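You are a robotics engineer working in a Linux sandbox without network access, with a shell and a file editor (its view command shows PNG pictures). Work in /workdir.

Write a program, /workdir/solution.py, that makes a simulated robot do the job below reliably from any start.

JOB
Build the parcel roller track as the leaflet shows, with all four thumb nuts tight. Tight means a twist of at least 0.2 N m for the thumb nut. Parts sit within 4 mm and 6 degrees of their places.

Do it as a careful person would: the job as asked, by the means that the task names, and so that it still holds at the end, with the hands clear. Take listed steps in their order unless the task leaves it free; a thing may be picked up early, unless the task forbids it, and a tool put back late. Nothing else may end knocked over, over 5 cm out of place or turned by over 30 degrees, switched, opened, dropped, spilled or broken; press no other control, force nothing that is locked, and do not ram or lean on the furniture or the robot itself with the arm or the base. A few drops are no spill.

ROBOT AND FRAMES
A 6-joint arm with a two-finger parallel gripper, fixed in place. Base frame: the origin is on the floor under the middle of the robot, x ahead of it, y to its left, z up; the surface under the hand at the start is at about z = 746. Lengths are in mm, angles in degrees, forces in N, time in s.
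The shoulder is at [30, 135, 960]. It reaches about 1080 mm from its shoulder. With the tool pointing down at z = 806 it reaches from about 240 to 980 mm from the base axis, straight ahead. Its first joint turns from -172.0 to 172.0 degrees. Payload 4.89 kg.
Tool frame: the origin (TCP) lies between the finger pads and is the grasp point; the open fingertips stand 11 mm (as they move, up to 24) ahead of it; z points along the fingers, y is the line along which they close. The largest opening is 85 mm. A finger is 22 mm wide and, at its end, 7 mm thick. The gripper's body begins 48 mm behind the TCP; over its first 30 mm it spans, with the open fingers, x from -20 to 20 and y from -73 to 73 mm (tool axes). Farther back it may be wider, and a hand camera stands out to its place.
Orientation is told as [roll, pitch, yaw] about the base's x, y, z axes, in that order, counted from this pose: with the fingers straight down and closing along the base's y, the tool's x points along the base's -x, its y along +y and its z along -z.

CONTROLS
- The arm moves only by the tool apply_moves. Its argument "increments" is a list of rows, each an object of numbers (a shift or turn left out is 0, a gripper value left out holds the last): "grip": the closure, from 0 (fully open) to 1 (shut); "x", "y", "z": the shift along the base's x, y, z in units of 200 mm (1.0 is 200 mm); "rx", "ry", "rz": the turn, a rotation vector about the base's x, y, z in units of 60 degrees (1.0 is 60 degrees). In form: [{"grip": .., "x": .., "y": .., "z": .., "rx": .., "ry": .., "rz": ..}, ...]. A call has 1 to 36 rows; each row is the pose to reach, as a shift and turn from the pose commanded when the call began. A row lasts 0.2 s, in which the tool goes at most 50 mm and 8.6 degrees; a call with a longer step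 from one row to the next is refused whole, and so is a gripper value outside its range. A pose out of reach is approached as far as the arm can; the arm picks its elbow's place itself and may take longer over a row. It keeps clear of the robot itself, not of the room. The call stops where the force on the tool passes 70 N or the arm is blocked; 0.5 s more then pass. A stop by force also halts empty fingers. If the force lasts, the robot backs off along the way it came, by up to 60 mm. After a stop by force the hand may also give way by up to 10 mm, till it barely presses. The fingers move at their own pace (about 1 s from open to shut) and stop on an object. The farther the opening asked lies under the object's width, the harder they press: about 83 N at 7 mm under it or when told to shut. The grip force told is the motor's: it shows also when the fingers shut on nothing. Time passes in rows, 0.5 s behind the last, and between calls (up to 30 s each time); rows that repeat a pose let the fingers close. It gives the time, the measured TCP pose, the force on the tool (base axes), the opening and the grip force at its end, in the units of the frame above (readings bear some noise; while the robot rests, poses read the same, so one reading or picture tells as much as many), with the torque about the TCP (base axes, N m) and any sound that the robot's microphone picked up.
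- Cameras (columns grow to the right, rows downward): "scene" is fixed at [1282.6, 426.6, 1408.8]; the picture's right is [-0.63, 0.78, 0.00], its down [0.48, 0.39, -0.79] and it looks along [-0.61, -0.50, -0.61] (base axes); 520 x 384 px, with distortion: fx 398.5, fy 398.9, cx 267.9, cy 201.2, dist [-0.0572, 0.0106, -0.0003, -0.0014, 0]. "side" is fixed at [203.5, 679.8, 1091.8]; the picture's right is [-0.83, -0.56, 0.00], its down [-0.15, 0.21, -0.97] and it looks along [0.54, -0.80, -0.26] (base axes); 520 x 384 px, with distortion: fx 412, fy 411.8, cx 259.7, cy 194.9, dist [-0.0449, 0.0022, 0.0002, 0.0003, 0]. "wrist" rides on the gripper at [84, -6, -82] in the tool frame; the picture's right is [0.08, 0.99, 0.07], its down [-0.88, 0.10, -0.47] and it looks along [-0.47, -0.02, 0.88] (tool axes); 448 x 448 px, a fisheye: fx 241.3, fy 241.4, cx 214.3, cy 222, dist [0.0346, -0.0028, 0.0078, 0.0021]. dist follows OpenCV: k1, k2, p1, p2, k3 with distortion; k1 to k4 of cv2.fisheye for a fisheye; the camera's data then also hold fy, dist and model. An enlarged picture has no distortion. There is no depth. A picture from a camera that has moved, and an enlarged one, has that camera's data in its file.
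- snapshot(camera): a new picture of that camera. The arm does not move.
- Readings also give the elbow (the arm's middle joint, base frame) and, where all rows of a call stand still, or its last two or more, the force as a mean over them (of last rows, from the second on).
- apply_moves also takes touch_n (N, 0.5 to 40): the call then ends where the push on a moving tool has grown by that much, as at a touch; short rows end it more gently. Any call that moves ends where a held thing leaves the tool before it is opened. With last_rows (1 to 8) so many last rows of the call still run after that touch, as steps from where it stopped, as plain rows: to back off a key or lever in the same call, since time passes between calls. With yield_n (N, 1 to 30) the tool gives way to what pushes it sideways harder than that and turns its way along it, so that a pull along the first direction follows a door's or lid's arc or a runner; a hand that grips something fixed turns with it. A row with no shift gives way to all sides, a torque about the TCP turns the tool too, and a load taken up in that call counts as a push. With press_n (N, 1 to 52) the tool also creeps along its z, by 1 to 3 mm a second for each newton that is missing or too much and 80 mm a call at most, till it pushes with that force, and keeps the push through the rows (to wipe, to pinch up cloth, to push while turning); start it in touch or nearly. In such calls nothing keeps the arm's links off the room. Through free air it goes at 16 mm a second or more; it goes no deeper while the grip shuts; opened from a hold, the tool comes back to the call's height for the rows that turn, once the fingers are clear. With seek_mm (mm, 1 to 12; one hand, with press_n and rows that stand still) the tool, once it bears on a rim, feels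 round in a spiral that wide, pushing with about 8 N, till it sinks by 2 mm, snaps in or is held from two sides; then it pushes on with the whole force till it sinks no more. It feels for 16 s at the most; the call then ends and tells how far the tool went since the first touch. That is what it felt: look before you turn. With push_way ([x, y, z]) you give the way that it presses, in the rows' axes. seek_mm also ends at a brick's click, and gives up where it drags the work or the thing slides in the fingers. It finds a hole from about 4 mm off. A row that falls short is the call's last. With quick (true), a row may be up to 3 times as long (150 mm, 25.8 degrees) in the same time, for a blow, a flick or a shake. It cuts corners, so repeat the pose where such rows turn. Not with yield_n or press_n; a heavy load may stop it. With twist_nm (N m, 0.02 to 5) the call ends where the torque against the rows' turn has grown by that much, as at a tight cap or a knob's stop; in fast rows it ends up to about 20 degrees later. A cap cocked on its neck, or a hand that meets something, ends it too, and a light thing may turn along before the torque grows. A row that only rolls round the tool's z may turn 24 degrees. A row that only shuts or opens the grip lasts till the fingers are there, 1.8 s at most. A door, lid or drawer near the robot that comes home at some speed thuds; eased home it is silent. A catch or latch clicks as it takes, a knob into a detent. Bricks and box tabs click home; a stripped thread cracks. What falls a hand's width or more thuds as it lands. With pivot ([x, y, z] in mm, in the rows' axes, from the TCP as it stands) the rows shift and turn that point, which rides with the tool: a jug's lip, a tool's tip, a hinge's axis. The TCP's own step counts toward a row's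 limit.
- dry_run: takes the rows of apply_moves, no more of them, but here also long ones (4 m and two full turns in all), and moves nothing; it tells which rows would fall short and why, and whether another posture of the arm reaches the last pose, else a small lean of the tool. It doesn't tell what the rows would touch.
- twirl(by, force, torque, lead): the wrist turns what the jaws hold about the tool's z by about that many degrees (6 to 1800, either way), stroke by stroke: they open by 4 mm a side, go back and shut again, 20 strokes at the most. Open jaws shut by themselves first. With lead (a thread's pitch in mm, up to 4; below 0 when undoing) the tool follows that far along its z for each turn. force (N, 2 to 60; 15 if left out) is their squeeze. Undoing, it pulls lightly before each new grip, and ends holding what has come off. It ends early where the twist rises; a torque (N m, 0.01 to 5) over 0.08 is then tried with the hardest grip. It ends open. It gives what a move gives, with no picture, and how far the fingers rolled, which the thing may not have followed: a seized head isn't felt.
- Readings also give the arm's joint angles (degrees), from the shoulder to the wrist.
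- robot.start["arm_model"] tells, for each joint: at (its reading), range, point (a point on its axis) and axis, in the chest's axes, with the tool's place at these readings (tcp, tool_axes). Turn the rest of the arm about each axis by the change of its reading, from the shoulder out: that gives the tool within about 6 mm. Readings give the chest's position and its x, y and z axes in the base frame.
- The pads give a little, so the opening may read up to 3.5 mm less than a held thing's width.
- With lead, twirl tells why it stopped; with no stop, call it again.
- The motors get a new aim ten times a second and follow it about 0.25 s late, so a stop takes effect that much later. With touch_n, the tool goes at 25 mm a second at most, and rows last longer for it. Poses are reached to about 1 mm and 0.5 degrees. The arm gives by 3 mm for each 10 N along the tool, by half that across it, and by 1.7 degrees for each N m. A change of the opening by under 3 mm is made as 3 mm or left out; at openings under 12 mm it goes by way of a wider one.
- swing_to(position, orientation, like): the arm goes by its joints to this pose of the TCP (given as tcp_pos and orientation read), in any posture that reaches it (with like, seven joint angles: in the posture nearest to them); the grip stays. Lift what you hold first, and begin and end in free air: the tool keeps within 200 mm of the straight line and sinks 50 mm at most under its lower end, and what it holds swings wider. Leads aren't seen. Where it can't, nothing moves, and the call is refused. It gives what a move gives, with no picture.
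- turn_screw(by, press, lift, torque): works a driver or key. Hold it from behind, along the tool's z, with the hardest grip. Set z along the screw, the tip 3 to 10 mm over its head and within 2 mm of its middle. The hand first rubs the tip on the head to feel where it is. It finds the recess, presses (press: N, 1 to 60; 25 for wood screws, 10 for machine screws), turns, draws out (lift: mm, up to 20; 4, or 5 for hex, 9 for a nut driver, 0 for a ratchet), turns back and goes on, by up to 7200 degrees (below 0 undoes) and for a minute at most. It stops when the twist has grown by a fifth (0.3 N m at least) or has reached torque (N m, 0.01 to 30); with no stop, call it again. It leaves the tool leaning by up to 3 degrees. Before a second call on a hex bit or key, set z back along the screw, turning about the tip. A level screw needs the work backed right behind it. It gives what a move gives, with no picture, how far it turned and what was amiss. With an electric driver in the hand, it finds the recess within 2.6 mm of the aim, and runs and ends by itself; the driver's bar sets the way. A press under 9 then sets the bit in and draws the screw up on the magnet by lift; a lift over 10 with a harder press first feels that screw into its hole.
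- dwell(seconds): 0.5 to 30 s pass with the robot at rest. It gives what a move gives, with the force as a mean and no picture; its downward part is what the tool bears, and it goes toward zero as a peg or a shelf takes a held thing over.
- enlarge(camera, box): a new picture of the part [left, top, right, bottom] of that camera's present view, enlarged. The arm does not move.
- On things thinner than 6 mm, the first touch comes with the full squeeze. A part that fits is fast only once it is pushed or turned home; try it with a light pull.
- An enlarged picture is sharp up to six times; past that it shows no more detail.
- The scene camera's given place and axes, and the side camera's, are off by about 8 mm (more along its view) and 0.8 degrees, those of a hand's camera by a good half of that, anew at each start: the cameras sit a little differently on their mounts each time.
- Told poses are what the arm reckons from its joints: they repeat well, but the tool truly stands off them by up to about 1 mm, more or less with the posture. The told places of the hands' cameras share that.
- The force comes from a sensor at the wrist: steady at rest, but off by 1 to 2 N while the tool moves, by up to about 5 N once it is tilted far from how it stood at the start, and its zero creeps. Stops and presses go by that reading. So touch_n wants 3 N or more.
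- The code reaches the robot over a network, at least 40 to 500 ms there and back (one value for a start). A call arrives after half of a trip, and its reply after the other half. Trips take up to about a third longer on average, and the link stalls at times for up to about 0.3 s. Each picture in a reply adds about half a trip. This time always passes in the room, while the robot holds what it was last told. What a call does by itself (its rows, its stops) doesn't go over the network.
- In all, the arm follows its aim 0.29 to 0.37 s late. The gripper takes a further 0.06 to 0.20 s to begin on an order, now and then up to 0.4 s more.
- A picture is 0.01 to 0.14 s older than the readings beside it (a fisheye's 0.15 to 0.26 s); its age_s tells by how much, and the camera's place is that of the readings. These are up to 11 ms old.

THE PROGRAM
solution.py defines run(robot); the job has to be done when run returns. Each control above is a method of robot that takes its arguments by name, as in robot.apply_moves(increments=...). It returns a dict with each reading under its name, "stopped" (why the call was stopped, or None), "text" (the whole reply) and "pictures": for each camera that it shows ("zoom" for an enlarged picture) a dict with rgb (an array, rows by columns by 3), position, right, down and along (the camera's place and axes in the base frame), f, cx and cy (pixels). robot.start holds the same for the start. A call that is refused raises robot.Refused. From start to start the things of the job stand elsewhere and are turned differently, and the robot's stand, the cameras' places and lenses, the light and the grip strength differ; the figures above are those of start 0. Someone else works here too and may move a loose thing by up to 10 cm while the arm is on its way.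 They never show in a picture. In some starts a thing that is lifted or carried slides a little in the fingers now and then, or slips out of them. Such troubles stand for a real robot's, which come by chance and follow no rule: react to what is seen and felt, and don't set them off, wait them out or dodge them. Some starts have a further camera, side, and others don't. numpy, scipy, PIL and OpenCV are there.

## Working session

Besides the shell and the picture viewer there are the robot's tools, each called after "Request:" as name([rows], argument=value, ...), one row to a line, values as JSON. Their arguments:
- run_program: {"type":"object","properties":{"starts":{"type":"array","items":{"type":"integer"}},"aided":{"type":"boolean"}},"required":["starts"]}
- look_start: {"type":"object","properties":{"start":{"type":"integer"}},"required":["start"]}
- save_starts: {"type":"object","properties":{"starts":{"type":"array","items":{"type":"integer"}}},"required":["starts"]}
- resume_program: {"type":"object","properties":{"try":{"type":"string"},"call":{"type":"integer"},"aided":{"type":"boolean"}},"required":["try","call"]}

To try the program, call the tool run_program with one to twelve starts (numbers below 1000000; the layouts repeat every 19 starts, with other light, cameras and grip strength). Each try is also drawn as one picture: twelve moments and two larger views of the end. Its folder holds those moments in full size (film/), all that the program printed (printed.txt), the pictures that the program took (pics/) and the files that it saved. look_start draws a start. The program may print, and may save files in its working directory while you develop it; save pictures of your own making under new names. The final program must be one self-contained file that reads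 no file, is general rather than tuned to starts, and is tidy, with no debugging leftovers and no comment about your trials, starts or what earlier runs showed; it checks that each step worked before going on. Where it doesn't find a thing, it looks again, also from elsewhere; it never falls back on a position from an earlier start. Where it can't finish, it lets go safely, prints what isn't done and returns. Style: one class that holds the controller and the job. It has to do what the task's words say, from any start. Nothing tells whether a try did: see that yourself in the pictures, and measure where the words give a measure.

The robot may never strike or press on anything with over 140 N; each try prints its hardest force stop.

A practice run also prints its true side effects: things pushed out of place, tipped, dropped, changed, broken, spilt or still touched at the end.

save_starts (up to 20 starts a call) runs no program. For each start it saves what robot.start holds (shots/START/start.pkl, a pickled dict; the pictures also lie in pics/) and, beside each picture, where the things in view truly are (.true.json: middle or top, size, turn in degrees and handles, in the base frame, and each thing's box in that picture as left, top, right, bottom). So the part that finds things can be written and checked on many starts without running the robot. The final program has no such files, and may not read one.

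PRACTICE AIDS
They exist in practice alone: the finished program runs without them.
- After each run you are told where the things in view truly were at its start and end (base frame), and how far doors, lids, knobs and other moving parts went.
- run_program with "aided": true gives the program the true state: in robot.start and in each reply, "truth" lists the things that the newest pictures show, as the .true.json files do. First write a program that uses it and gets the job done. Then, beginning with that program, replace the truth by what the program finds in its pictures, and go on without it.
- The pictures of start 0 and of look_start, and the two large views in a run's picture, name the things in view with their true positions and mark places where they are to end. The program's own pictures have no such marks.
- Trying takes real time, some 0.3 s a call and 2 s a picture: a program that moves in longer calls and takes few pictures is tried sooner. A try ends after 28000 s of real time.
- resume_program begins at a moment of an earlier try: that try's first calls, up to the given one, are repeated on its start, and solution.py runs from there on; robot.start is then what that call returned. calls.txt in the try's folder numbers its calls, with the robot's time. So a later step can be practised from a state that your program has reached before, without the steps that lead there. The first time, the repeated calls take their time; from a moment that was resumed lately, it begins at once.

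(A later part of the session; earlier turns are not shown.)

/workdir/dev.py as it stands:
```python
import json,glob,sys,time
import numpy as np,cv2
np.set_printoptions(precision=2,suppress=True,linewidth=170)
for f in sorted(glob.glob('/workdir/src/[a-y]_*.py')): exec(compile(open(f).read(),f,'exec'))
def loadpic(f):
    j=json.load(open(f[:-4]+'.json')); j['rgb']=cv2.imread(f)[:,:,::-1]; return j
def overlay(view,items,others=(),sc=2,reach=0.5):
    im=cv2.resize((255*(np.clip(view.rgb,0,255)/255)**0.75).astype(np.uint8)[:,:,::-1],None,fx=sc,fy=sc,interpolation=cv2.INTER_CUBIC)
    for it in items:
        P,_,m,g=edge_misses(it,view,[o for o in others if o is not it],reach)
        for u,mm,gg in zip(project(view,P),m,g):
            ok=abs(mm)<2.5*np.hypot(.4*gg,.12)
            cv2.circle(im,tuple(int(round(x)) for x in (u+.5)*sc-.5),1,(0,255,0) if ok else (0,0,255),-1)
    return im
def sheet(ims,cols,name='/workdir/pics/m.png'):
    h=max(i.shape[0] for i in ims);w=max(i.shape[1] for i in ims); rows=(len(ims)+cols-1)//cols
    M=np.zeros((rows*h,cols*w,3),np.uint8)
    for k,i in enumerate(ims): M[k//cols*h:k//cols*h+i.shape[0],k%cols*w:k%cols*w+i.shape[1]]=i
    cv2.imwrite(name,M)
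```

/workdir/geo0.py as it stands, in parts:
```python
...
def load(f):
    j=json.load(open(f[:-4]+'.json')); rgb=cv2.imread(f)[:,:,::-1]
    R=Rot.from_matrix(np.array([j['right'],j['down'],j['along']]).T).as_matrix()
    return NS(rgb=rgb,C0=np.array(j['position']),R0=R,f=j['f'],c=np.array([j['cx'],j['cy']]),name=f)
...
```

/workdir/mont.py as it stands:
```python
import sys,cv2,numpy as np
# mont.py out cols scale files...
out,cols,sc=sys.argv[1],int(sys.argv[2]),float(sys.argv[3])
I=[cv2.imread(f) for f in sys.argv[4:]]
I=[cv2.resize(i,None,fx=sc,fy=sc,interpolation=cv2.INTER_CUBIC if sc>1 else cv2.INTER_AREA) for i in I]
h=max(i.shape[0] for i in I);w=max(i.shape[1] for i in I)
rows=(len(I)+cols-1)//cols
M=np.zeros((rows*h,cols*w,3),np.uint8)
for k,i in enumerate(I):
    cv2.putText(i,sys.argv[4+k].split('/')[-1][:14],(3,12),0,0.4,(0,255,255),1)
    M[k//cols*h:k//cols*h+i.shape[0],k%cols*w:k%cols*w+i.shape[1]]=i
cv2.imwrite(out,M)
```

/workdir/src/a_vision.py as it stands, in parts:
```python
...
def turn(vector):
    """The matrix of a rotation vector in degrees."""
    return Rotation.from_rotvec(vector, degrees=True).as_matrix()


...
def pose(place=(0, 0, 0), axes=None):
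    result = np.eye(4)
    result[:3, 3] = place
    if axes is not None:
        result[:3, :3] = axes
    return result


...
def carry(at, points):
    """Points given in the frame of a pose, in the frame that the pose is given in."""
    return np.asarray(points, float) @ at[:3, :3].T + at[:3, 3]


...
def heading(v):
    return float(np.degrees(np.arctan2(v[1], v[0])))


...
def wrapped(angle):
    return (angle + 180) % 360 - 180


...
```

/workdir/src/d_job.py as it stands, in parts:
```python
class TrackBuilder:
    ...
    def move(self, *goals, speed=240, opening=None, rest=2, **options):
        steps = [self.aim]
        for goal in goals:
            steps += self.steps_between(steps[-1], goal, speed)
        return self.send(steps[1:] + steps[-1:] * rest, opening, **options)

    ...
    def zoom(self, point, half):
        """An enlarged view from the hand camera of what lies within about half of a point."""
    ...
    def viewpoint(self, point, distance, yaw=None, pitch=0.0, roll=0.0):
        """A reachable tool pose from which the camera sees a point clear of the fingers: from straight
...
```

```bash
cd /workdir; ls runs; cat runs/*start9/log.txt; python3 mont.py pics/m.png 8 0.55 runs/*start9/pics/*_zoom.png
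```

```text
002_start17
003_start18
005_start17
006_start3
007_start18
007_start9
[ 726.65  -54.49 1089.83] [-0.05  0.29 -0.33] [-0.09  0.11  0.05] [-15.6, 27.9, 0.0, 61.1, 81.1, 91.7, -11.2] [-15.7   27.82   0.    61.16  81.22  91.56 -11.23] None
[ 971.12  171.01 1089.12] [-0.02 -0.11 -0.02] [ 0.03 -0.04  0.08] [1.9, 54.8, 0.0, 24.8, 101.6, 88.3, -1.8] [  1.87  54.87   0.    24.66 101.52  88.44  -1.7 ] None
[ 766.39   31.25 1100.29] [ 0.01 -0.45  0.41] [ 0.13 -0.04 -0.08] [-11.6, 21.1, 0.0, 74.8, 106.6, 80.8, -39.7] [-11.59  21.13   0.    74.73 106.6   80.95 -39.71] None
[821.22 222.08 886.45] [-0.32 -0.28 -0.35] [ 0.05  0.07 -0.14] [11.2, 61.2, 0.0, 32.6, 76.5, 105.3, -40.3] [ 11.18  61.21   0.    32.57  76.53 105.4  -40.45] None
[817.79  51.32 957.83] [ 0.41 -0.52 -0.53] [-0.05  0.09  0.01] [-8.4, 41.1, 0.0, 60.0, 96.1, 83.7, 52.4] [-8.39 40.91  0.   60.17 96.23 83.65 52.37] None
[857.22 -31.44 984.98] [-0.02 -0.46 -0.28] [-0.01  0.2  -0.1 ] [-18.9, 47.8, 0.0, 45.6, 83.1, 67.2, -24.8] [-18.93  47.61   0.    46.02  83.51  67.06 -24.92] None
[896.26  43.66 898.39] [-0.46 -0.06  0.31] [ 0.1  -0.18 -0.1 ] [0.3, 53.3, 0.0, 51.6, 109.2, 112.9, -31.1] [  0.25  53.46   0.    51.29 108.95 112.99 -31.14] None
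[810.21  62.68 957.83] [-0.01 -0.58 -0.23] [-0.04 -0.14  0.01] [-3.3, 36.3, 0.0, 70.4, 111.1, 96.8, -122.6] [  -3.32   36.33    0.     70.38  111.1    96.75 -122.56] None
[ 546.8   350.56 1049.83] [ 0.1  -0.06  0.27] [-0.1  -0.1   0.11] [21.7, 17.4, 0.0, 81.9, 91.8, 87.2, 21.4] [21.58 17.33  0.   81.99 91.95 87.06 21.42] None
[ 808.19  333.24 1055.42] [ 0.01 -0.44 -0.22] [-0.17  0.01 -0.05] [13.6, 48.2, 0.0, 33.9, 82.2, 86.8, 13.4] [13.54 48.12  0.   34.13 82.41 86.65 13.35] None
[ 846.8   -99.44 1049.83] [-0.3  -0.26  0.57] [-0.2  -0.    0.13] [-16.2, 51.3, 0.0, 27.3, 71.0, 92.4, -16.1] [-16.29  51.16   0.    27.67  71.33  92.22 -16.12] None
[ 803.84 -400.22 1052.18] [-0.14 -0.78  0.32] [-0.1  -0.12 -0.34] [-35.7, 51.8, 0.0, 29.1, 85.0, 96.2, -60.1] [-35.66  51.66   0.    29.38  85.22  96.17 -60.41] None
[ 516.8  -499.44 1049.83] [ 0.3  -0.56 -0.03] [0.  0.  0.1] [-56.5, 27.7, 0.0, 68.0, 91.3, 96.7, -56.4] [-56.58  27.66   0.    68.11  91.39  96.67 -56.3 ] None
[ 546.8   -99.44 1049.83] [-0.   -0.46 -0.13] [0.  0.  0.1] [-25.5, 4.1, 0.0, 98.0, 94.8, 93.5, -25.4] [-25.5    4.08   0.    97.99  94.85  93.43 -25.26] None
```

View /workdir/pics/m.png

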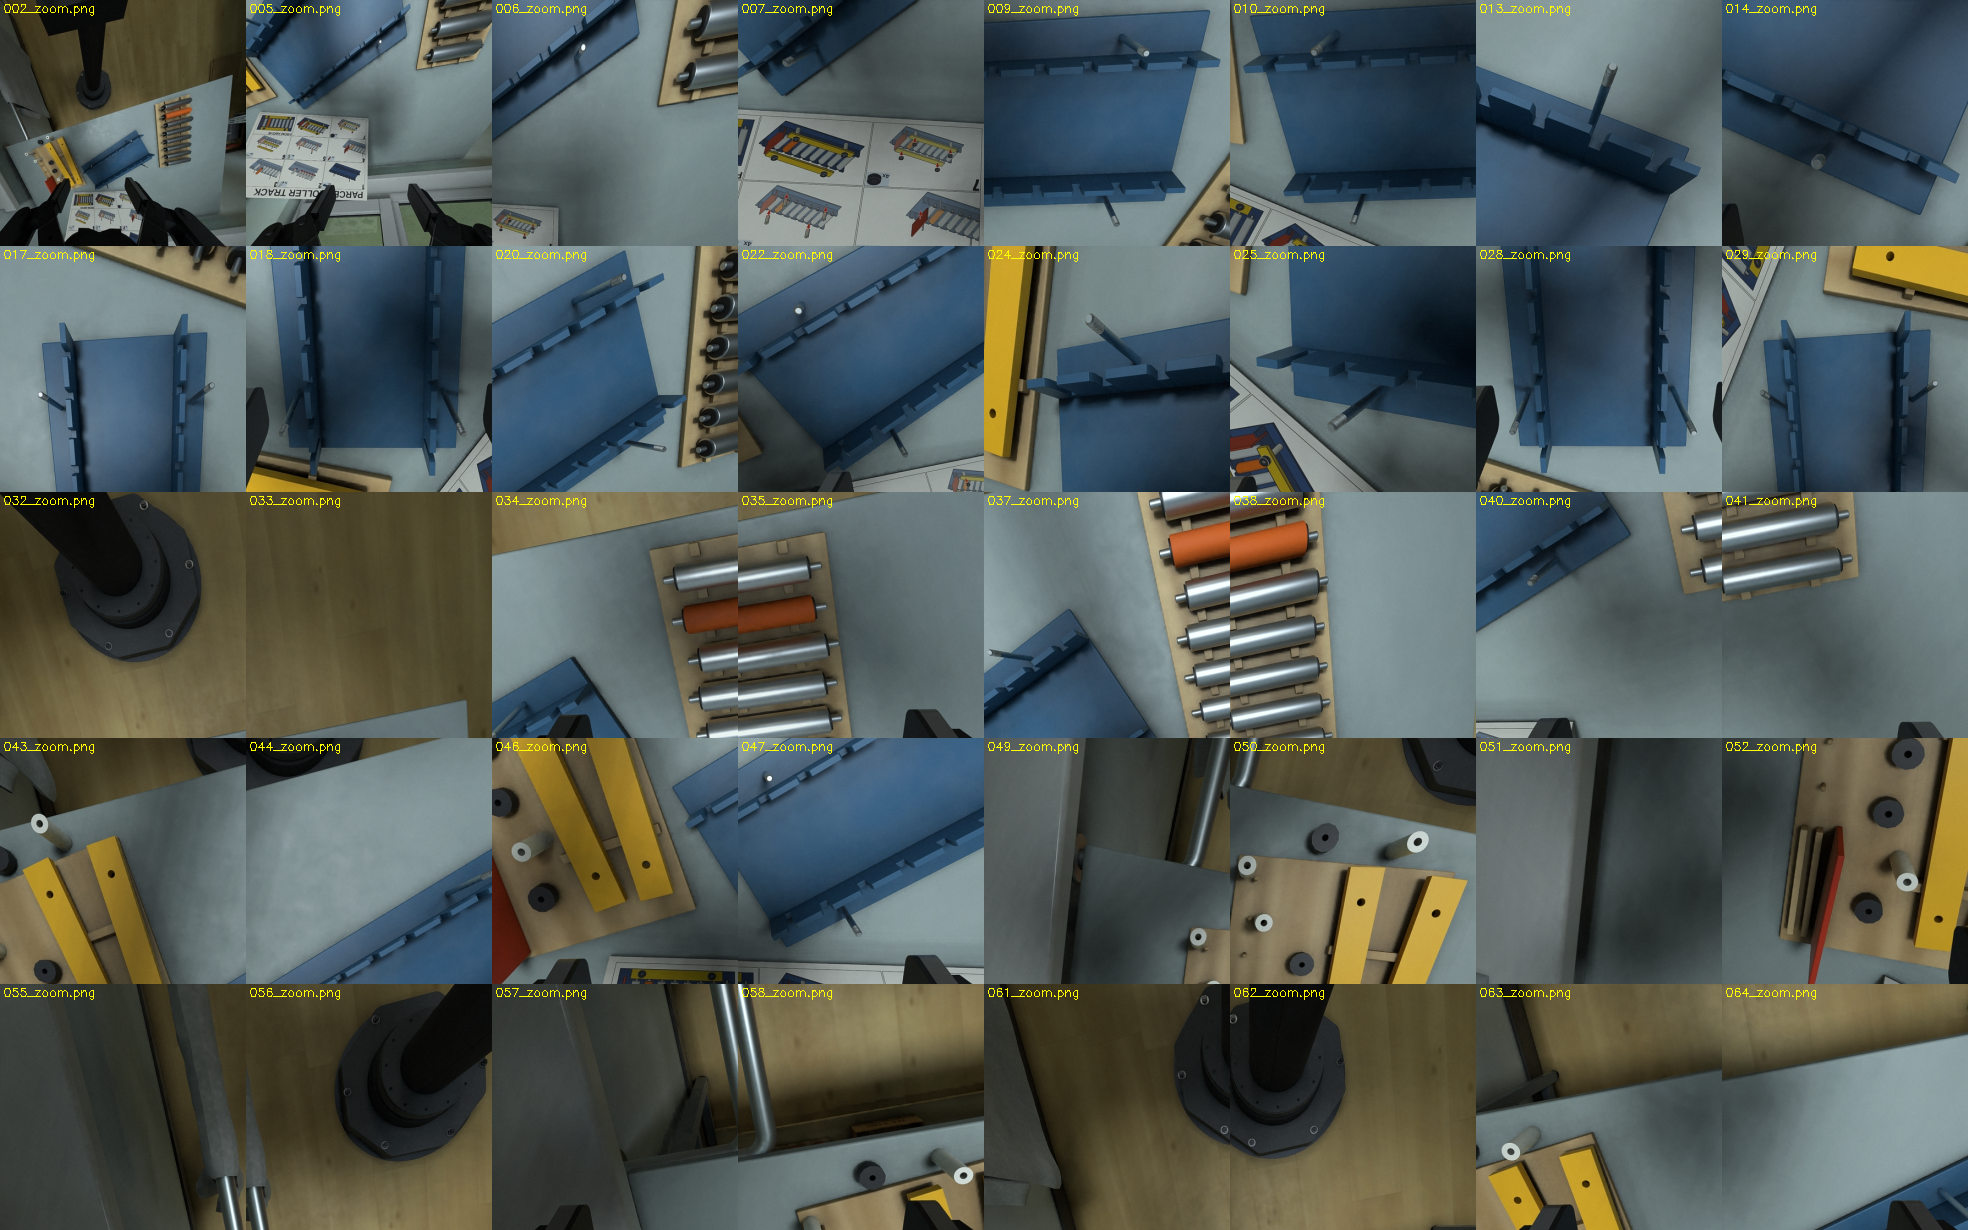

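```bash
cd /workdir && cat >> dev.py <<'E'
def truth(start):
    th={}
    for s in (start%19,start%19+19):
        for c in ['scene','wrist','side']:
            for t in json.load(open(f'/workdir/shots/{s}/pics/000_{c}.true.json'))['things']:
                if not any(o['name']==t['name'] and np.linalg.norm(np.array(o['centre'])-t['centre'])<15 for o in th.values()): th[len(th)]=t
    return list(th.values())
E
cat > collect.py <<'E'
import sys,pickle,os; sys.path.insert(0,'/workdir')
from dev import *
def run(robot):
    b=TrackBuilder(robot); D={}; T=truth(int(os.getcwd().split('start')[-1]))
    def z(tag,p,h):
        v=b.zoom(np.array(p,float),h); D.setdefault(tag,[]).append((b.tool,b.opening,sorted(glob.glob('pics/*_zoom.png'))[-1]))
    fr=[t for t in T if t['name']=='track frame'][0]
    go=lambda g: b.move(g,rest=3)
    P=np.array([660,-40,750.]); go(b.viewpoint(P,430)); z('over',P,310)
    F=pose([*fr['centre'][:2],fr['foot_top_z'][0]],turn(fr['yaw']*Z)); yaw=wrapped(2*(fr['yaw']+90))/2
    if F[1,0]>0: F=F@pose(axes=turn(180*Z))
    az=heading(F[:3,3]); A=pose(F[:3,3],turn(az*Z))
    go(b.viewpoint(carry(A,[220,0,80]),380,az,-32)); z('leaf',carry(A,[220,0,80]),260); z('leaf',carry(A,[200,-120,50]),110)
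    for u,d,y,p,r in ((0,400,0,-22,0),(-100,210,0,15,0),(-60,260,-90,0,0),(0,300,0,0,25),(100,210,0,0,-22),(60,260,90,0,0)):
        go(b.viewpoint(carry(F,[u,0,40]),d,yaw+y,p,r))
        if abs(u)<80:
            for k in (-100,100): z('cal',carry(F,[k+u/2,0,40]),110)
        else:
            for k in (-60,60): z('cal',carry(F,[u*1.2,k,40]),70)
    for tag,a,names in (('rollers',28,('steel roller',)),('parts',-29,('spacer','guide rail','end stop'))):
        P=turn(a*Z)@carry(A,[50,0,0]); go(b.viewpoint(P,420)); z(tag+'_wide',P,290)
        P=np.mean([np.mean([t['centre'] for t in T if t['name']==n],0) for n in names],0); P[2]=F[2,3]
        go(b.viewpoint(P,360,az))
        for a,c in product((-110,110),repeat=2): z(tag,P+A[:3,:3]@[a,c,0],115)
    pickle.dump((D,b.mount),open('data.pkl','wb'))
E
cp collect.py solution.py
```

```text
(no output)
```

Request:
run_program(starts=[0,1,2,4,5,6,7,8,10,11,12,13], aided=true)

```text
start 0: the program ran to its end; ended at 60 s after 37 calls; force stops 0; side effects: none; picture: runs/008_start0/film.png
truly, at the start (base frame, mm): track frame middle [694.0, -120.0, 786.0], turned 91.0 degrees; steel roller middle [554.0, 167.0, 768.0], turned 14.0 degrees; steel roller middle [595.0, 178.0, 768.0], turned 14.0 degrees; steel roller middle [678.0, 199.0, 768.0], turned 14.0 degrees; steel roller middle [719.0, 209.0, 768.0], turned 14.0 degrees; steel roller middle [761.0, 219.0, 768.0], turned 14.0 degrees; steel roller middle [637.0, 188.0, 768.0], turned 14.0 degrees; brake roller middle [802.0, 230.0, 768.0], turned 14.0 degrees; steel roller middle [843.0, 240.0, 768.0], turned 14.0 degrees; spacer middle [523.0, -560.0, 778.0], turned 177.0 degrees; spacer middle [566.0, -573.0, 778.0], turned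 -164.0 degrees; spacer middle [604.0, -543.0, 778.0], turned -171.0 degrees; spacer middle [656.0, -555.0, 778.0], turned -16.0 degrees; guide rail middle [689.0, -350.0, 769.0], turned -1.0 degrees; guide rail middle [650.0, -434.0, 769.0], turned 172.0 degrees; end stop middle [773.0, -546.0, 789.0], turned 93.0 degrees
truly, at the end (base frame, mm): track frame middle [694.0, -120.0, 786.0], turned 91.0 degrees; steel roller middle [554.0, 167.0, 768.0], turned 14.0 degrees; steel roller middle [595.0, 178.0, 768.0], turned 14.0 degrees; steel roller middle [678.0, 199.0, 768.0], turned 14.0 degrees; steel roller middle [719.0, 209.0, 768.0], turned 14.0 degrees; steel roller middle [761.0, 219.0, 768.0], turned 14.0 degrees; steel roller middle [637.0, 188.0, 768.0], turned 14.0 degrees; brake roller middle [802.0, 230.0, 768.0], turned 14.0 degrees; steel roller middle [843.0, 240.0, 768.0], turned 14.0 degrees; spacer middle [523.0, -560.0, 778.0], turned 177.0 degrees; spacer middle [566.0, -573.0, 778.0], turned -164.0 degrees; spacer middle [604.0, -543.0, 778.0], turned -171.0 degrees; spacer middle [656.0, -555.0, 778.0], turned -16.0 degrees; guide rail middle [689.0, -350.0, 769.0], turned -1.0 degrees; guide rail middle [650.0, -434.0, 769.0], turned 172.0 degrees; end stop middle [773.0, -546.0, 789.0], turned 93.0 degrees

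start 1: the program ran to its end; ended at 46 s after 37 calls; force stops 0; side effects: none; picture: runs/008_start1/film.png
truly, at the start (base frame, mm): track frame middle [620.0, -101.0, 789.0], turned -97.0 degrees; steel roller middle [562.0, 224.0, 772.0], turned -4.0 degrees; steel roller middle [521.0, 227.0, 772.0], turned -4.0 degrees; steel roller middle [602.0, 221.0, 772.0], turned -4.0 degrees; steel roller middle [643.0, 218.0, 772.0], turned -4.0 degrees; steel roller middle [683.0, 215.0, 772.0], turned -4.0 degrees; steel roller middle [724.0, 212.0, 772.0], turned -4.0 degrees; brake roller middle [481.0, 230.0, 772.0], turned -4.0 degrees; steel roller middle [764.0, 209.0, 772.0], turned -4.0 degrees; spacer middle [344.0, -518.0, 781.0], turned 125.0 degrees; spacer middle [362.0, -484.0, 781.0], turned 15.0 degrees; spacer middle [458.0, -515.0, 781.0], turned -116.0 degrees; spacer middle [506.0, -538.0, 781.0], turned -66.0 degrees; guide rail middle [476.0, -346.0, 773.0], turned -166.0 degrees; guide rail middle [513.0, -410.0, 773.0], turned -172.0 degrees; end stop middle [592.0, -531.0, 792.0], turned 94.0 degrees
truly, at the end (base frame, mm): track frame middle [620.0, -101.0, 789.0], turned -97.0 degrees; steel roller middle [562.0, 224.0, 772.0], turned -4.0 degrees; steel roller middle [521.0, 227.0, 772.0], turned -4.0 degrees; steel roller middle [602.0, 221.0, 772.0], turned -4.0 degrees; steel roller middle [643.0, 218.0, 772.0], turned -4.0 degrees; steel roller middle [683.0, 215.0, 772.0], turned -4.0 degrees; steel roller middle [724.0, 212.0, 772.0], turned -4.0 degrees; brake roller middle [481.0, 230.0, 772.0], turned -4.0 degrees; steel roller middle [764.0, 209.0, 772.0], turned -4.0 degrees; spacer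 middle [344.0, -518.0, 781.0], turned 125.0 degrees; spacer middle [362.0, -484.0, 781.0], turned 15.0 degrees; spacer middle [458.0, -515.0, 781.0], turned -116.0 degrees; spacer middle [506.0, -538.0, 781.0], turned -66.0 degrees; guide rail middle [476.0, -346.0, 773.0], turned -166.0 degrees; guide rail middle [513.0, -410.0, 773.0], turned -172.0 degrees; end stop middle [592.0, -531.0, 792.0], turned 94.0 degrees

start 2: the program ran to its end; ended at 45 s after 37 calls; force stops 0; side effects: none; picture: runs/008_start2/film.png
truly, at the start (base frame, mm): track frame middle [681.0, 129.0, 781.0], turned -68.0 degrees; steel roller middle [455.0, 407.0, 764.0], turned 11.0 degrees; steel roller middle [494.0, 431.0, 764.0], turned 11.0 degrees; steel roller middle [571.0, 446.0, 764.0], turned 11.0 degrees; steel roller middle [609.0, 453.0, 764.0], turned 11.0 degrees; steel roller middle [648.0, 461.0, 764.0], turned 11.0 degrees; steel roller middle [686.0, 468.0, 764.0], turned 11.0 degrees; brake roller middle [533.0, 438.0, 764.0], turned 11.0 degrees; steel roller middle [725.0, 475.0, 764.0], turned 11.0 degrees; spacer middle [614.0, -350.0, 766.0], turned -124.0 degrees; spacer middle [721.0, -316.0, 774.0], turned 78.0 degrees; spacer middle [576.0, -223.0, 766.0], turned -32.0 degrees; spacer middle [830.0, -235.0, 774.0], turned 131.0 degrees; guide rail middle [744.0, -118.0, 765.0], turned -162.0 degrees; guide rail middle [761.0, -191.0, 765.0], turned -158.0 degrees; end stop middle [881.0, -266.0, 784.0], turned 112.0 degrees
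truly, at the end (base frame, mm): track frame middle [681.0, 129.0, 781.0], turned -68.0 degrees; steel roller middle [455.0, 407.0, 764.0], turned 11.0 degrees; steel roller middle [494.0, 431.0, 764.0], turned 11.0 degrees; steel roller middle [571.0, 446.0, 764.0], turned 11.0 degrees; steel roller middle [609.0, 453.0, 764.0], turned 11.0 degrees; steel roller middle [648.0, 461.0, 764.0], turned 11.0 degrees; steel roller middle [686.0, 468.0, 764.0], turned 11.0 degrees; brake roller middle [533.0, 438.0, 764.0], turned 11.0 degrees; steel roller middle [725.0, 475.0, 764.0], turned 11.0 degrees; spacer middle [614.0, -350.0, 766.0], turned -124.0 degrees; spacer middle [721.0, -316.0, 774.0], turned 78.0 degrees; spacer middle [576.0, -223.0, 766.0], turned -32.0 degrees; spacer middle [830.0, -235.0, 774.0], turned 131.0 degrees; guide rail middle [744.0, -118.0, 765.0], turned -162.0 degrees; guide rail middle [761.0, -191.0, 765.0], turned -158.0 degrees; end stop middle [881.0, -266.0, 784.0], turned 112.0 degrees

start 4: the program ran to its end; ended at 50 s after 37 calls; force stops 0; side effects: none; picture: runs/008_start4/film.png
truly, at the start (base frame, mm): track frame middle [739.0, 129.0, 780.0], turned -94.0 degrees; steel roller middle [471.0, 384.0, 763.0], turned 23.0 degrees; steel roller middle [509.0, 400.0, 763.0], turned 22.0 degrees; steel roller middle [546.0, 415.0, 763.0], turned 22.0 degrees; steel roller middle [621.0, 445.0, 763.0], turned 22.0 degrees; steel roller middle [658.0, 460.0, 763.0], turned 22.0 degrees; steel roller middle [695.0, 475.0, 763.0], turned 22.0 degrees; brake roller middle [583.0, 430.0, 763.0], turned 22.0 degrees; steel roller middle [733.0, 490.0, 763.0], turned 22.0 degrees; spacer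 middle [625.0, -324.0, 765.0], turned 40.0 degrees; spacer middle [653.0, -279.0, 773.0], turned 95.0 degrees; spacer middle [686.0, -310.0, 773.0], turned 127.0 degrees; spacer middle [756.0, -300.0, 773.0], turned 53.0 degrees; guide rail middle [740.0, -125.0, 764.0], turned 176.0 degrees; guide rail middle [761.0, -183.0, 764.0], turned 179.0 degrees; end stop middle [845.0, -302.0, 783.0], turned 89.0 degrees
truly, at the end (base frame, mm): track frame middle [739.0, 129.0, 780.0], turned -94.0 degrees; steel roller middle [471.0, 384.0, 763.0], turned 23.0 degrees; steel roller middle [509.0, 400.0, 763.0], turned 22.0 degrees; steel roller middle [546.0, 415.0, 763.0], turned 22.0 degrees; steel roller middle [621.0, 445.0, 763.0], turned 22.0 degrees; steel roller middle [658.0, 460.0, 763.0], turned 22.0 degrees; steel roller middle [695.0, 475.0, 763.0], turned 22.0 degrees; brake roller middle [583.0, 430.0, 763.0], turned 22.0 degrees; steel roller middle [733.0, 490.0, 763.0], turned 22.0 degrees; spacer middle [625.0, -324.0, 765.0], turned 40.0 degrees; spacer middle [653.0, -279.0, 773.0], turned 95.0 degrees; spacer middle [686.0, -310.0, 773.0], turned 127.0 degrees; spacer middle [756.0, -300.0, 773.0], turned 53.0 degrees; guide rail middle [740.0, -125.0, 764.0], turned 176.0 degrees; guide rail middle [761.0, -183.0, 764.0], turned 179.0 degrees; end stop middle [845.0, -302.0, 783.0], turned 89.0 degrees

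start 5: the program ran to its end; ended at 41 s after 37 calls; force stops 0; side effects: none; picture: runs/008_start5/film.png
truly, at the start (base frame, mm): track frame middle [625.0, -114.0, 780.0], turned -86.0 degrees; steel roller middle [563.0, 198.0, 763.0], turned -178.0 degrees; steel roller middle [524.0, 197.0, 763.0], turned 2.0 degrees; steel roller middle [603.0, 200.0, 763.0], turned 2.0 degrees; steel roller middle [761.0, 205.0, 763.0], turned -178.0 degrees; steel roller middle [641.0, 215.0, 763.0], turned -177.0 degrees; steel roller middle [682.0, 203.0, 763.0], turned 2.0 degrees; brake roller middle [722.0, 204.0, 763.0], turned -178.0 degrees; steel roller middle [482.0, 178.0, 763.0], turned 1.0 degrees; spacer middle [426.0, -469.0, 772.0], turned -20.0 degrees; spacer middle [455.0, -505.0, 772.0], turned -52.0 degrees; spacer middle [405.0, -449.0, 772.0], turned -58.0 degrees; spacer middle [527.0, -503.0, 772.0], turned 15.0 degrees; guide rail middle [581.0, -358.0, 764.0], turned 165.0 degrees; guide rail middle [574.0, -406.0, 764.0], turned 164.0 degrees; end stop middle [618.0, -548.0, 783.0], turned 75.0 degrees
truly, at the end (base frame, mm): track frame middle [625.0, -114.0, 780.0], turned -86.0 degrees; steel roller middle [563.0, 198.0, 763.0], turned -178.0 degrees; steel roller middle [524.0, 197.0, 763.0], turned 2.0 degrees; steel roller middle [603.0, 200.0, 763.0], turned 2.0 degrees; steel roller middle [761.0, 205.0, 763.0], turned -178.0 degrees; steel roller middle [641.0, 215.0, 763.0], turned -177.0 degrees; steel roller middle [682.0, 203.0, 763.0], turned 2.0 degrees; brake roller middle [722.0, 204.0, 763.0], turned -178.0 degrees; steel roller middle [482.0, 178.0, 763.0], turned 1.0 degrees; spacer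 middle [426.0, -469.0, 772.0], turned -20.0 degrees; spacer middle [455.0, -505.0, 772.0], turned -52.0 degrees; spacer middle [405.0, -449.0, 772.0], turned -58.0 degrees; spacer middle [527.0, -503.0, 772.0], turned 15.0 degrees; guide rail middle [581.0, -358.0, 764.0], turned 165.0 degrees; guide rail middle [574.0, -406.0, 764.0], turned 164.0 degrees; end stop middle [618.0, -548.0, 783.0], turned 75.0 degrees

start 6: the program ran to its end; ended at 54 s after 37 calls; force stops 0; side effects: none; picture: runs/008_start6/film.png
truly, at the start (base frame, mm): track frame middle [663.0, -10.0, 790.0], turned -101.0 degrees; steel roller middle [468.0, 349.0, 771.0], turned 3.0 degrees; steel roller middle [511.0, 352.0, 771.0], turned -178.0 degrees; steel roller middle [597.0, 357.0, 771.0], turned 3.0 degrees; steel roller middle [769.0, 367.0, 771.0], turned 4.0 degrees; steel roller middle [683.0, 362.0, 771.0], turned 3.0 degrees; steel roller middle [726.0, 364.0, 771.0], turned 3.0 degrees; brake roller middle [640.0, 359.0, 771.0], turned 3.0 degrees; steel roller middle [554.0, 354.0, 771.0], turned 3.0 degrees; spacer middle [496.0, -385.0, 782.0], turned 77.0 degrees; spacer middle [471.0, -460.0, 774.0], turned -132.0 degrees; spacer middle [534.0, -435.0, 782.0], turned 24.0 degrees; spacer middle [607.0, -381.0, 782.0], turned 85.0 degrees; guide rail middle [659.0, -273.0, 773.0], turned 174.0 degrees; guide rail middle [610.0, -325.0, 773.0], turned 173.0 degrees; end stop middle [696.0, -475.0, 793.0], turned 78.0 degrees
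truly, at the end (base frame, mm): track frame middle [663.0, -10.0, 790.0], turned -101.0 degrees; steel roller middle [468.0, 349.0, 771.0], turned 3.0 degrees; steel roller middle [511.0, 352.0, 771.0], turned -178.0 degrees; steel roller middle [597.0, 357.0, 771.0], turned 3.0 degrees; steel roller middle [769.0, 367.0, 771.0], turned 4.0 degrees; steel roller middle [683.0, 362.0, 771.0], turned 3.0 degrees; steel roller middle [726.0, 364.0, 771.0], turned 3.0 degrees; brake roller middle [640.0, 359.0, 771.0], turned 3.0 degrees; steel roller middle [554.0, 354.0, 771.0], turned 3.0 degrees; spacer middle [496.0, -385.0, 782.0], turned 77.0 degrees; spacer middle [471.0, -460.0, 774.0], turned -132.0 degrees; spacer middle [534.0, -435.0, 782.0], turned 24.0 degrees; spacer middle [607.0, -381.0, 782.0], turned 85.0 degrees; guide rail middle [659.0, -273.0, 773.0], turned 174.0 degrees; guide rail middle [610.0, -325.0, 773.0], turned 173.0 degrees; end stop middle [696.0, -475.0, 793.0], turned 78.0 degrees

start 7: the program ran to its end; ended at 40 s after 37 calls; force stops 0; side effects: none; picture: runs/008_start7/film.png
truly, at the start (base frame, mm): track frame middle [764.0, 73.0, 785.0], turned -74.0 degrees; steel roller middle [692.0, 405.0, 768.0], turned -154.0 degrees; steel roller middle [540.0, 332.0, 768.0], turned 26.0 degrees; steel roller middle [502.0, 314.0, 768.0], turned 26.0 degrees; steel roller middle [654.0, 387.0, 768.0], turned 26.0 degrees; steel roller middle [578.0, 350.0, 768.0], turned -154.0 degrees; steel roller middle [731.0, 423.0, 768.0], turned 26.0 degrees; brake roller middle [616.0, 368.0, 768.0], turned 26.0 degrees; steel roller middle [769.0, 442.0, 768.0], turned 26.0 degrees; spacer middle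 [629.0, -363.0, 770.0], turned 91.0 degrees; spacer middle [721.0, -370.0, 778.0], turned -80.0 degrees; spacer middle [776.0, -393.0, 778.0], turned 32.0 degrees; spacer middle [900.0, -303.0, 778.0], turned 6.0 degrees; guide rail middle [759.0, -174.0, 769.0], turned -152.0 degrees; guide rail middle [762.0, -273.0, 769.0], turned -157.0 degrees; end stop middle [909.0, -331.0, 789.0], turned 111.0 degrees
truly, at the end (base frame, mm): track frame middle [764.0, 73.0, 785.0], turned -74.0 degrees; steel roller middle [692.0, 405.0, 768.0], turned -154.0 degrees; steel roller middle [540.0, 332.0, 768.0], turned 26.0 degrees; steel roller middle [502.0, 314.0, 768.0], turned 26.0 degrees; steel roller middle [654.0, 387.0, 768.0], turned 26.0 degrees; steel roller middle [578.0, 350.0, 768.0], turned -154.0 degrees; steel roller middle [731.0, 423.0, 768.0], turned 26.0 degrees; brake roller middle [616.0, 368.0, 768.0], turned 26.0 degrees; steel roller middle [769.0, 442.0, 768.0], turned 26.0 degrees; spacer middle [629.0, -363.0, 770.0], turned 91.0 degrees; spacer middle [721.0, -370.0, 778.0], turned -80.0 degrees; spacer middle [776.0, -393.0, 778.0], turned 32.0 degrees; spacer middle [900.0, -303.0, 778.0], turned 6.0 degrees; guide rail middle [759.0, -174.0, 769.0], turned -152.0 degrees; guide rail middle [762.0, -273.0, 769.0], turned -157.0 degrees; end stop middle [909.0, -331.0, 789.0], turned 111.0 degrees

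start 8: the program ran to its end; ended at 48 s after 37 calls; force stops 0; side effects: none; picture: runs/008_start8/film.png
truly, at the start (base frame, mm): track frame middle [589.0, -151.0, 799.0], turned -106.0 degrees; steel roller middle [492.0, 189.0, 781.0], turned -14.0 degrees; steel roller middle [576.0, 167.0, 781.0], turned -15.0 degrees; steel roller middle [617.0, 157.0, 781.0], turned -14.0 degrees; steel roller middle [743.0, 124.0, 781.0], turned -14.0 degrees; steel roller middle [697.0, 124.0, 781.0], turned -13.0 degrees; steel roller middle [534.0, 178.0, 781.0], turned 166.0 degrees; brake roller middle [659.0, 146.0, 781.0], turned -14.0 degrees; steel roller middle [785.0, 114.0, 781.0], turned -14.0 degrees; spacer middle [332.0, -509.0, 792.0], turned -74.0 degrees; spacer middle [381.0, -522.0, 792.0], turned -162.0 degrees; spacer middle [402.0, -499.0, 792.0], turned 79.0 degrees; spacer middle [436.0, -563.0, 792.0], turned 55.0 degrees; guide rail middle [522.0, -387.0, 782.0], turned 164.0 degrees; guide rail middle [505.0, -464.0, 782.0], turned 158.0 degrees; end stop middle [522.0, -624.0, 803.0], turned 68.0 degrees
truly, at the end (base frame, mm): track frame middle [589.0, -151.0, 799.0], turned -106.0 degrees; steel roller middle [492.0, 189.0, 781.0], turned -14.0 degrees; steel roller middle [576.0, 167.0, 781.0], turned -15.0 degrees; steel roller middle [617.0, 157.0, 781.0], turned -14.0 degrees; steel roller middle [743.0, 124.0, 781.0], turned -14.0 degrees; steel roller middle [697.0, 124.0, 781.0], turned -13.0 degrees; steel roller middle [534.0, 178.0, 781.0], turned 166.0 degrees; brake roller middle [659.0, 146.0, 781.0], turned -14.0 degrees; steel roller middle [785.0, 114.0, 781.0], turned -14.0 degrees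; spacer middle [332.0, -509.0, 792.0], turned -74.0 degrees; spacer middle [381.0, -522.0, 792.0], turned -162.0 degrees; spacer middle [402.0, -499.0, 792.0], turned 79.0 degrees; spacer middle [436.0, -563.0, 792.0], turned 55.0 degrees; guide rail middle [522.0, -387.0, 782.0], turned 164.0 degrees; guide rail middle [505.0, -464.0, 782.0], turned 158.0 degrees; end stop middle [522.0, -624.0, 803.0], turned 68.0 degrees

start 10: the program ran to its end; ended at 44 s after 37 calls; force stops 0; side effects: none; picture: runs/008_start10/film.png
truly, at the start (base frame, mm): track frame middle [671.0, 32.0, 797.0], turned -88.0 degrees; steel roller middle [558.0, 398.0, 780.0], turned -14.0 degrees; steel roller middle [596.0, 388.0, 780.0], turned -14.0 degrees; steel roller middle [674.0, 369.0, 780.0], turned 166.0 degrees; steel roller middle [712.0, 359.0, 780.0], turned -14.0 degrees; steel roller middle [751.0, 349.0, 780.0], turned -14.0 degrees; steel roller middle [635.0, 379.0, 780.0], turned -14.0 degrees; brake roller middle [790.0, 339.0, 780.0], turned -14.0 degrees; steel roller middle [828.0, 329.0, 780.0], turned -14.0 degrees; spacer middle [501.0, -376.0, 790.0], turned -165.0 degrees; spacer middle [487.0, -412.0, 790.0], turned 60.0 degrees; spacer middle [544.0, -342.0, 790.0], turned 73.0 degrees; spacer middle [583.0, -397.0, 790.0], turned 150.0 degrees; guide rail middle [626.0, -219.0, 776.0], turned -170.0 degrees; guide rail middle [595.0, -299.0, 781.0], turned 176.0 degrees; end stop middle [691.0, -428.0, 800.0], turned 84.0 degrees
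truly, at the end (base frame, mm): track frame middle [671.0, 32.0, 797.0], turned -88.0 degrees; steel roller middle [558.0, 398.0, 780.0], turned -14.0 degrees; steel roller middle [596.0, 388.0, 780.0], turned -14.0 degrees; steel roller middle [674.0, 369.0, 780.0], turned 166.0 degrees; steel roller middle [712.0, 359.0, 780.0], turned -14.0 degrees; steel roller middle [751.0, 349.0, 780.0], turned -14.0 degrees; steel roller middle [635.0, 379.0, 780.0], turned -14.0 degrees; brake roller middle [790.0, 339.0, 780.0], turned -14.0 degrees; steel roller middle [828.0, 329.0, 780.0], turned -14.0 degrees; spacer middle [501.0, -376.0, 790.0], turned -165.0 degrees; spacer middle [487.0, -412.0, 790.0], turned 60.0 degrees; spacer middle [544.0, -342.0, 790.0], turned 73.0 degrees; spacer middle [583.0, -397.0, 790.0], turned 150.0 degrees; guide rail middle [626.0, -219.0, 776.0], turned -170.0 degrees; guide rail middle [595.0, -299.0, 781.0], turned 176.0 degrees; end stop middle [691.0, -428.0, 800.0], turned 84.0 degrees

start 11: the program ran to its end; ended at 39 s after 37 calls; force stops 0; side effects: none; picture: runs/008_start11/film.png
truly, at the start (base frame, mm): track frame middle [682.0, -112.0, 799.0], turned -111.0 degrees; steel roller middle [652.0, 219.0, 781.0], turned -12.0 degrees; steel roller middle [609.0, 228.0, 781.0], turned -12.0 degrees; steel roller middle [566.0, 237.0, 781.0], turned -12.0 degrees; steel roller middle [738.0, 202.0, 781.0], turned 168.0 degrees; steel roller middle [782.0, 193.0, 781.0], turned -12.0 degrees; steel roller middle [825.0, 184.0, 781.0], turned -12.0 degrees; brake roller middle [695.0, 211.0, 781.0], turned -12.0 degrees; steel roller middle [868.0, 175.0, 781.0], turned -12.0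 degrees; spacer middle [472.0, -536.0, 791.0], turned -67.0 degrees; spacer middle [490.0, -574.0, 791.0], turned 93.0 degrees; spacer middle [555.0, -546.0, 791.0], turned 110.0 degrees; spacer middle [609.0, -572.0, 791.0], turned -30.0 degrees; guide rail middle [618.0, -360.0, 782.0], turned 163.0 degrees; guide rail middle [615.0, -447.0, 782.0], turned 173.0 degrees; end stop middle [703.0, -585.0, 803.0], turned 84.0 degrees
truly, at the end (base frame, mm): track frame middle [682.0, -112.0, 799.0], turned -111.0 degrees; steel roller middle [652.0, 219.0, 781.0], turned -12.0 degrees; steel roller middle [609.0, 228.0, 781.0], turned -12.0 degrees; steel roller middle [566.0, 237.0, 781.0], turned -12.0 degrees; steel roller middle [738.0, 202.0, 781.0], turned 168.0 degrees; steel roller middle [782.0, 193.0, 781.0], turned -12.0 degrees; steel roller middle [825.0, 184.0, 781.0], turned -12.0 degrees; brake roller middle [695.0, 211.0, 781.0], turned -12.0 degrees; steel roller middle [868.0, 175.0, 781.0], turned -12.0 degrees; spacer middle [472.0, -536.0, 791.0], turned -67.0 degrees; spacer middle [490.0, -574.0, 791.0], turned 93.0 degrees; spacer middle [555.0, -546.0, 791.0], turned 110.0 degrees; spacer middle [609.0, -572.0, 791.0], turned -30.0 degrees; guide rail middle [618.0, -360.0, 782.0], turned 163.0 degrees; guide rail middle [615.0, -447.0, 782.0], turned 173.0 degrees; end stop middle [703.0, -585.0, 803.0], turned 84.0 degrees

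start 12: the program ran to its end; ended at 43 s after 37 calls; force stops 0; side effects: none; picture: runs/008_start12/film.png
truly, at the start (base frame, mm): track frame middle [636.0, -25.0, 781.0], turned -54.0 degrees; steel roller middle [426.0, 285.0, 765.0], turned 10.0 degrees; steel roller middle [464.0, 291.0, 765.0], turned 10.0 degrees; steel roller middle [540.0, 304.0, 765.0], turned 10.0 degrees; steel roller middle [579.0, 311.0, 765.0], turned 10.0 degrees; steel roller middle [502.0, 298.0, 765.0], turned -170.0 degrees; steel roller middle [655.0, 324.0, 765.0], turned 10.0 degrees; brake roller middle [614.0, 333.0, 765.0], turned -170.0 degrees; steel roller middle [693.0, 330.0, 765.0], turned 10.0 degrees; spacer middle [490.0, -449.0, 774.0], turned -34.0 degrees; spacer middle [529.0, -466.0, 774.0], turned -25.0 degrees; spacer middle [577.0, -445.0, 774.0], turned 59.0 degrees; spacer middle [591.0, -472.0, 774.0], turned 163.0 degrees; guide rail middle [608.0, -298.0, 766.0], turned -180.0 degrees; guide rail middle [606.0, -352.0, 766.0], turned -176.0 degrees; end stop middle [695.0, -469.0, 784.0], turned -92.0 degrees
truly, at the end (base frame, mm): track frame middle [636.0, -25.0, 781.0], turned -54.0 degrees; steel roller middle [426.0, 285.0, 765.0], turned 10.0 degrees; steel roller middle [464.0, 291.0, 765.0], turned 10.0 degrees; steel roller middle [540.0, 304.0, 765.0], turned 10.0 degrees; steel roller middle [579.0, 311.0, 765.0], turned 10.0 degrees; steel roller middle [502.0, 298.0, 765.0], turned -170.0 degrees; steel roller middle [655.0, 324.0, 765.0], turned 10.0 degrees; brake roller middle [614.0, 333.0, 765.0], turned -170.0 degrees; steel roller middle [693.0, 330.0, 765.0], turned 10.0 degrees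; spacer middle [490.0, -449.0, 774.0], turned -34.0 degrees; spacer middle [529.0, -466.0, 774.0], turned -25.0 degrees; spacer middle [577.0, -445.0, 774.0], turned 59.0 degrees; spacer middle [591.0, -472.0, 774.0], turned 163.0 degrees; guide rail middle [608.0, -298.0, 766.0], turned -180.0 degrees; guide rail middle [606.0, -352.0, 766.0], turned -176.0 degrees; end stop middle [695.0, -469.0, 784.0], turned -92.0 degrees

start 13: the program ran to its end; ended at 46 s after 37 calls; force stops 0; side effects: none; picture: runs/008_start13/film.png
truly, at the start (base frame, mm): track frame middle [652.0, -10.0, 792.0], turned -89.0 degrees; steel roller middle [440.0, 280.0, 774.0], turned 15.0 degrees; steel roller middle [482.0, 291.0, 774.0], turned 15.0 degrees; steel roller middle [565.0, 312.0, 774.0], turned 15.0 degrees; steel roller middle [606.0, 323.0, 774.0], turned 15.0 degrees; steel roller middle [523.0, 301.0, 774.0], turned -165.0 degrees; steel roller middle [689.0, 344.0, 774.0], turned -164.0 degrees; brake roller middle [648.0, 334.0, 774.0], turned -165.0 degrees; steel roller middle [731.0, 355.0, 774.0], turned 15.0 degrees; spacer middle [516.0, -417.0, 784.0], turned 67.0 degrees; spacer middle [523.0, -385.0, 784.0], turned -7.0 degrees; spacer middle [574.0, -366.0, 784.0], turned 12.0 degrees; spacer middle [677.0, -441.0, 784.0], turned -170.0 degrees; guide rail middle [649.0, -237.0, 775.0], turned 176.0 degrees; guide rail middle [662.0, -322.0, 775.0], turned -8.0 degrees; end stop middle [776.0, -422.0, 795.0], turned 97.0 degrees
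truly, at the end (base frame, mm): track frame middle [652.0, -10.0, 792.0], turned -89.0 degrees; steel roller middle [440.0, 280.0, 774.0], turned 15.0 degrees; steel roller middle [482.0, 291.0, 774.0], turned 15.0 degrees; steel roller middle [565.0, 312.0, 774.0], turned 15.0 degrees; steel roller middle [606.0, 323.0, 774.0], turned 15.0 degrees; steel roller middle [523.0, 301.0, 774.0], turned -165.0 degrees; steel roller middle [689.0, 344.0, 774.0], turned -164.0 degrees; brake roller middle [648.0, 334.0, 774.0], turned -165.0 degrees; steel roller middle [731.0, 355.0, 774.0], turned 15.0 degrees; spacer middle [516.0, -417.0, 784.0], turned 67.0 degrees; spacer middle [523.0, -385.0, 784.0], turned -7.0 degrees; spacer middle [574.0, -366.0, 784.0], turned 12.0 degrees; spacer middle [677.0, -441.0, 784.0], turned -170.0 degrees; guide rail middle [649.0, -237.0, 775.0], turned 176.0 degrees; guide rail middle [662.0, -322.0, 775.0], turned -8.0 degrees; end stop middle [776.0, -422.0, 795.0], turned 97.0 degrees
```

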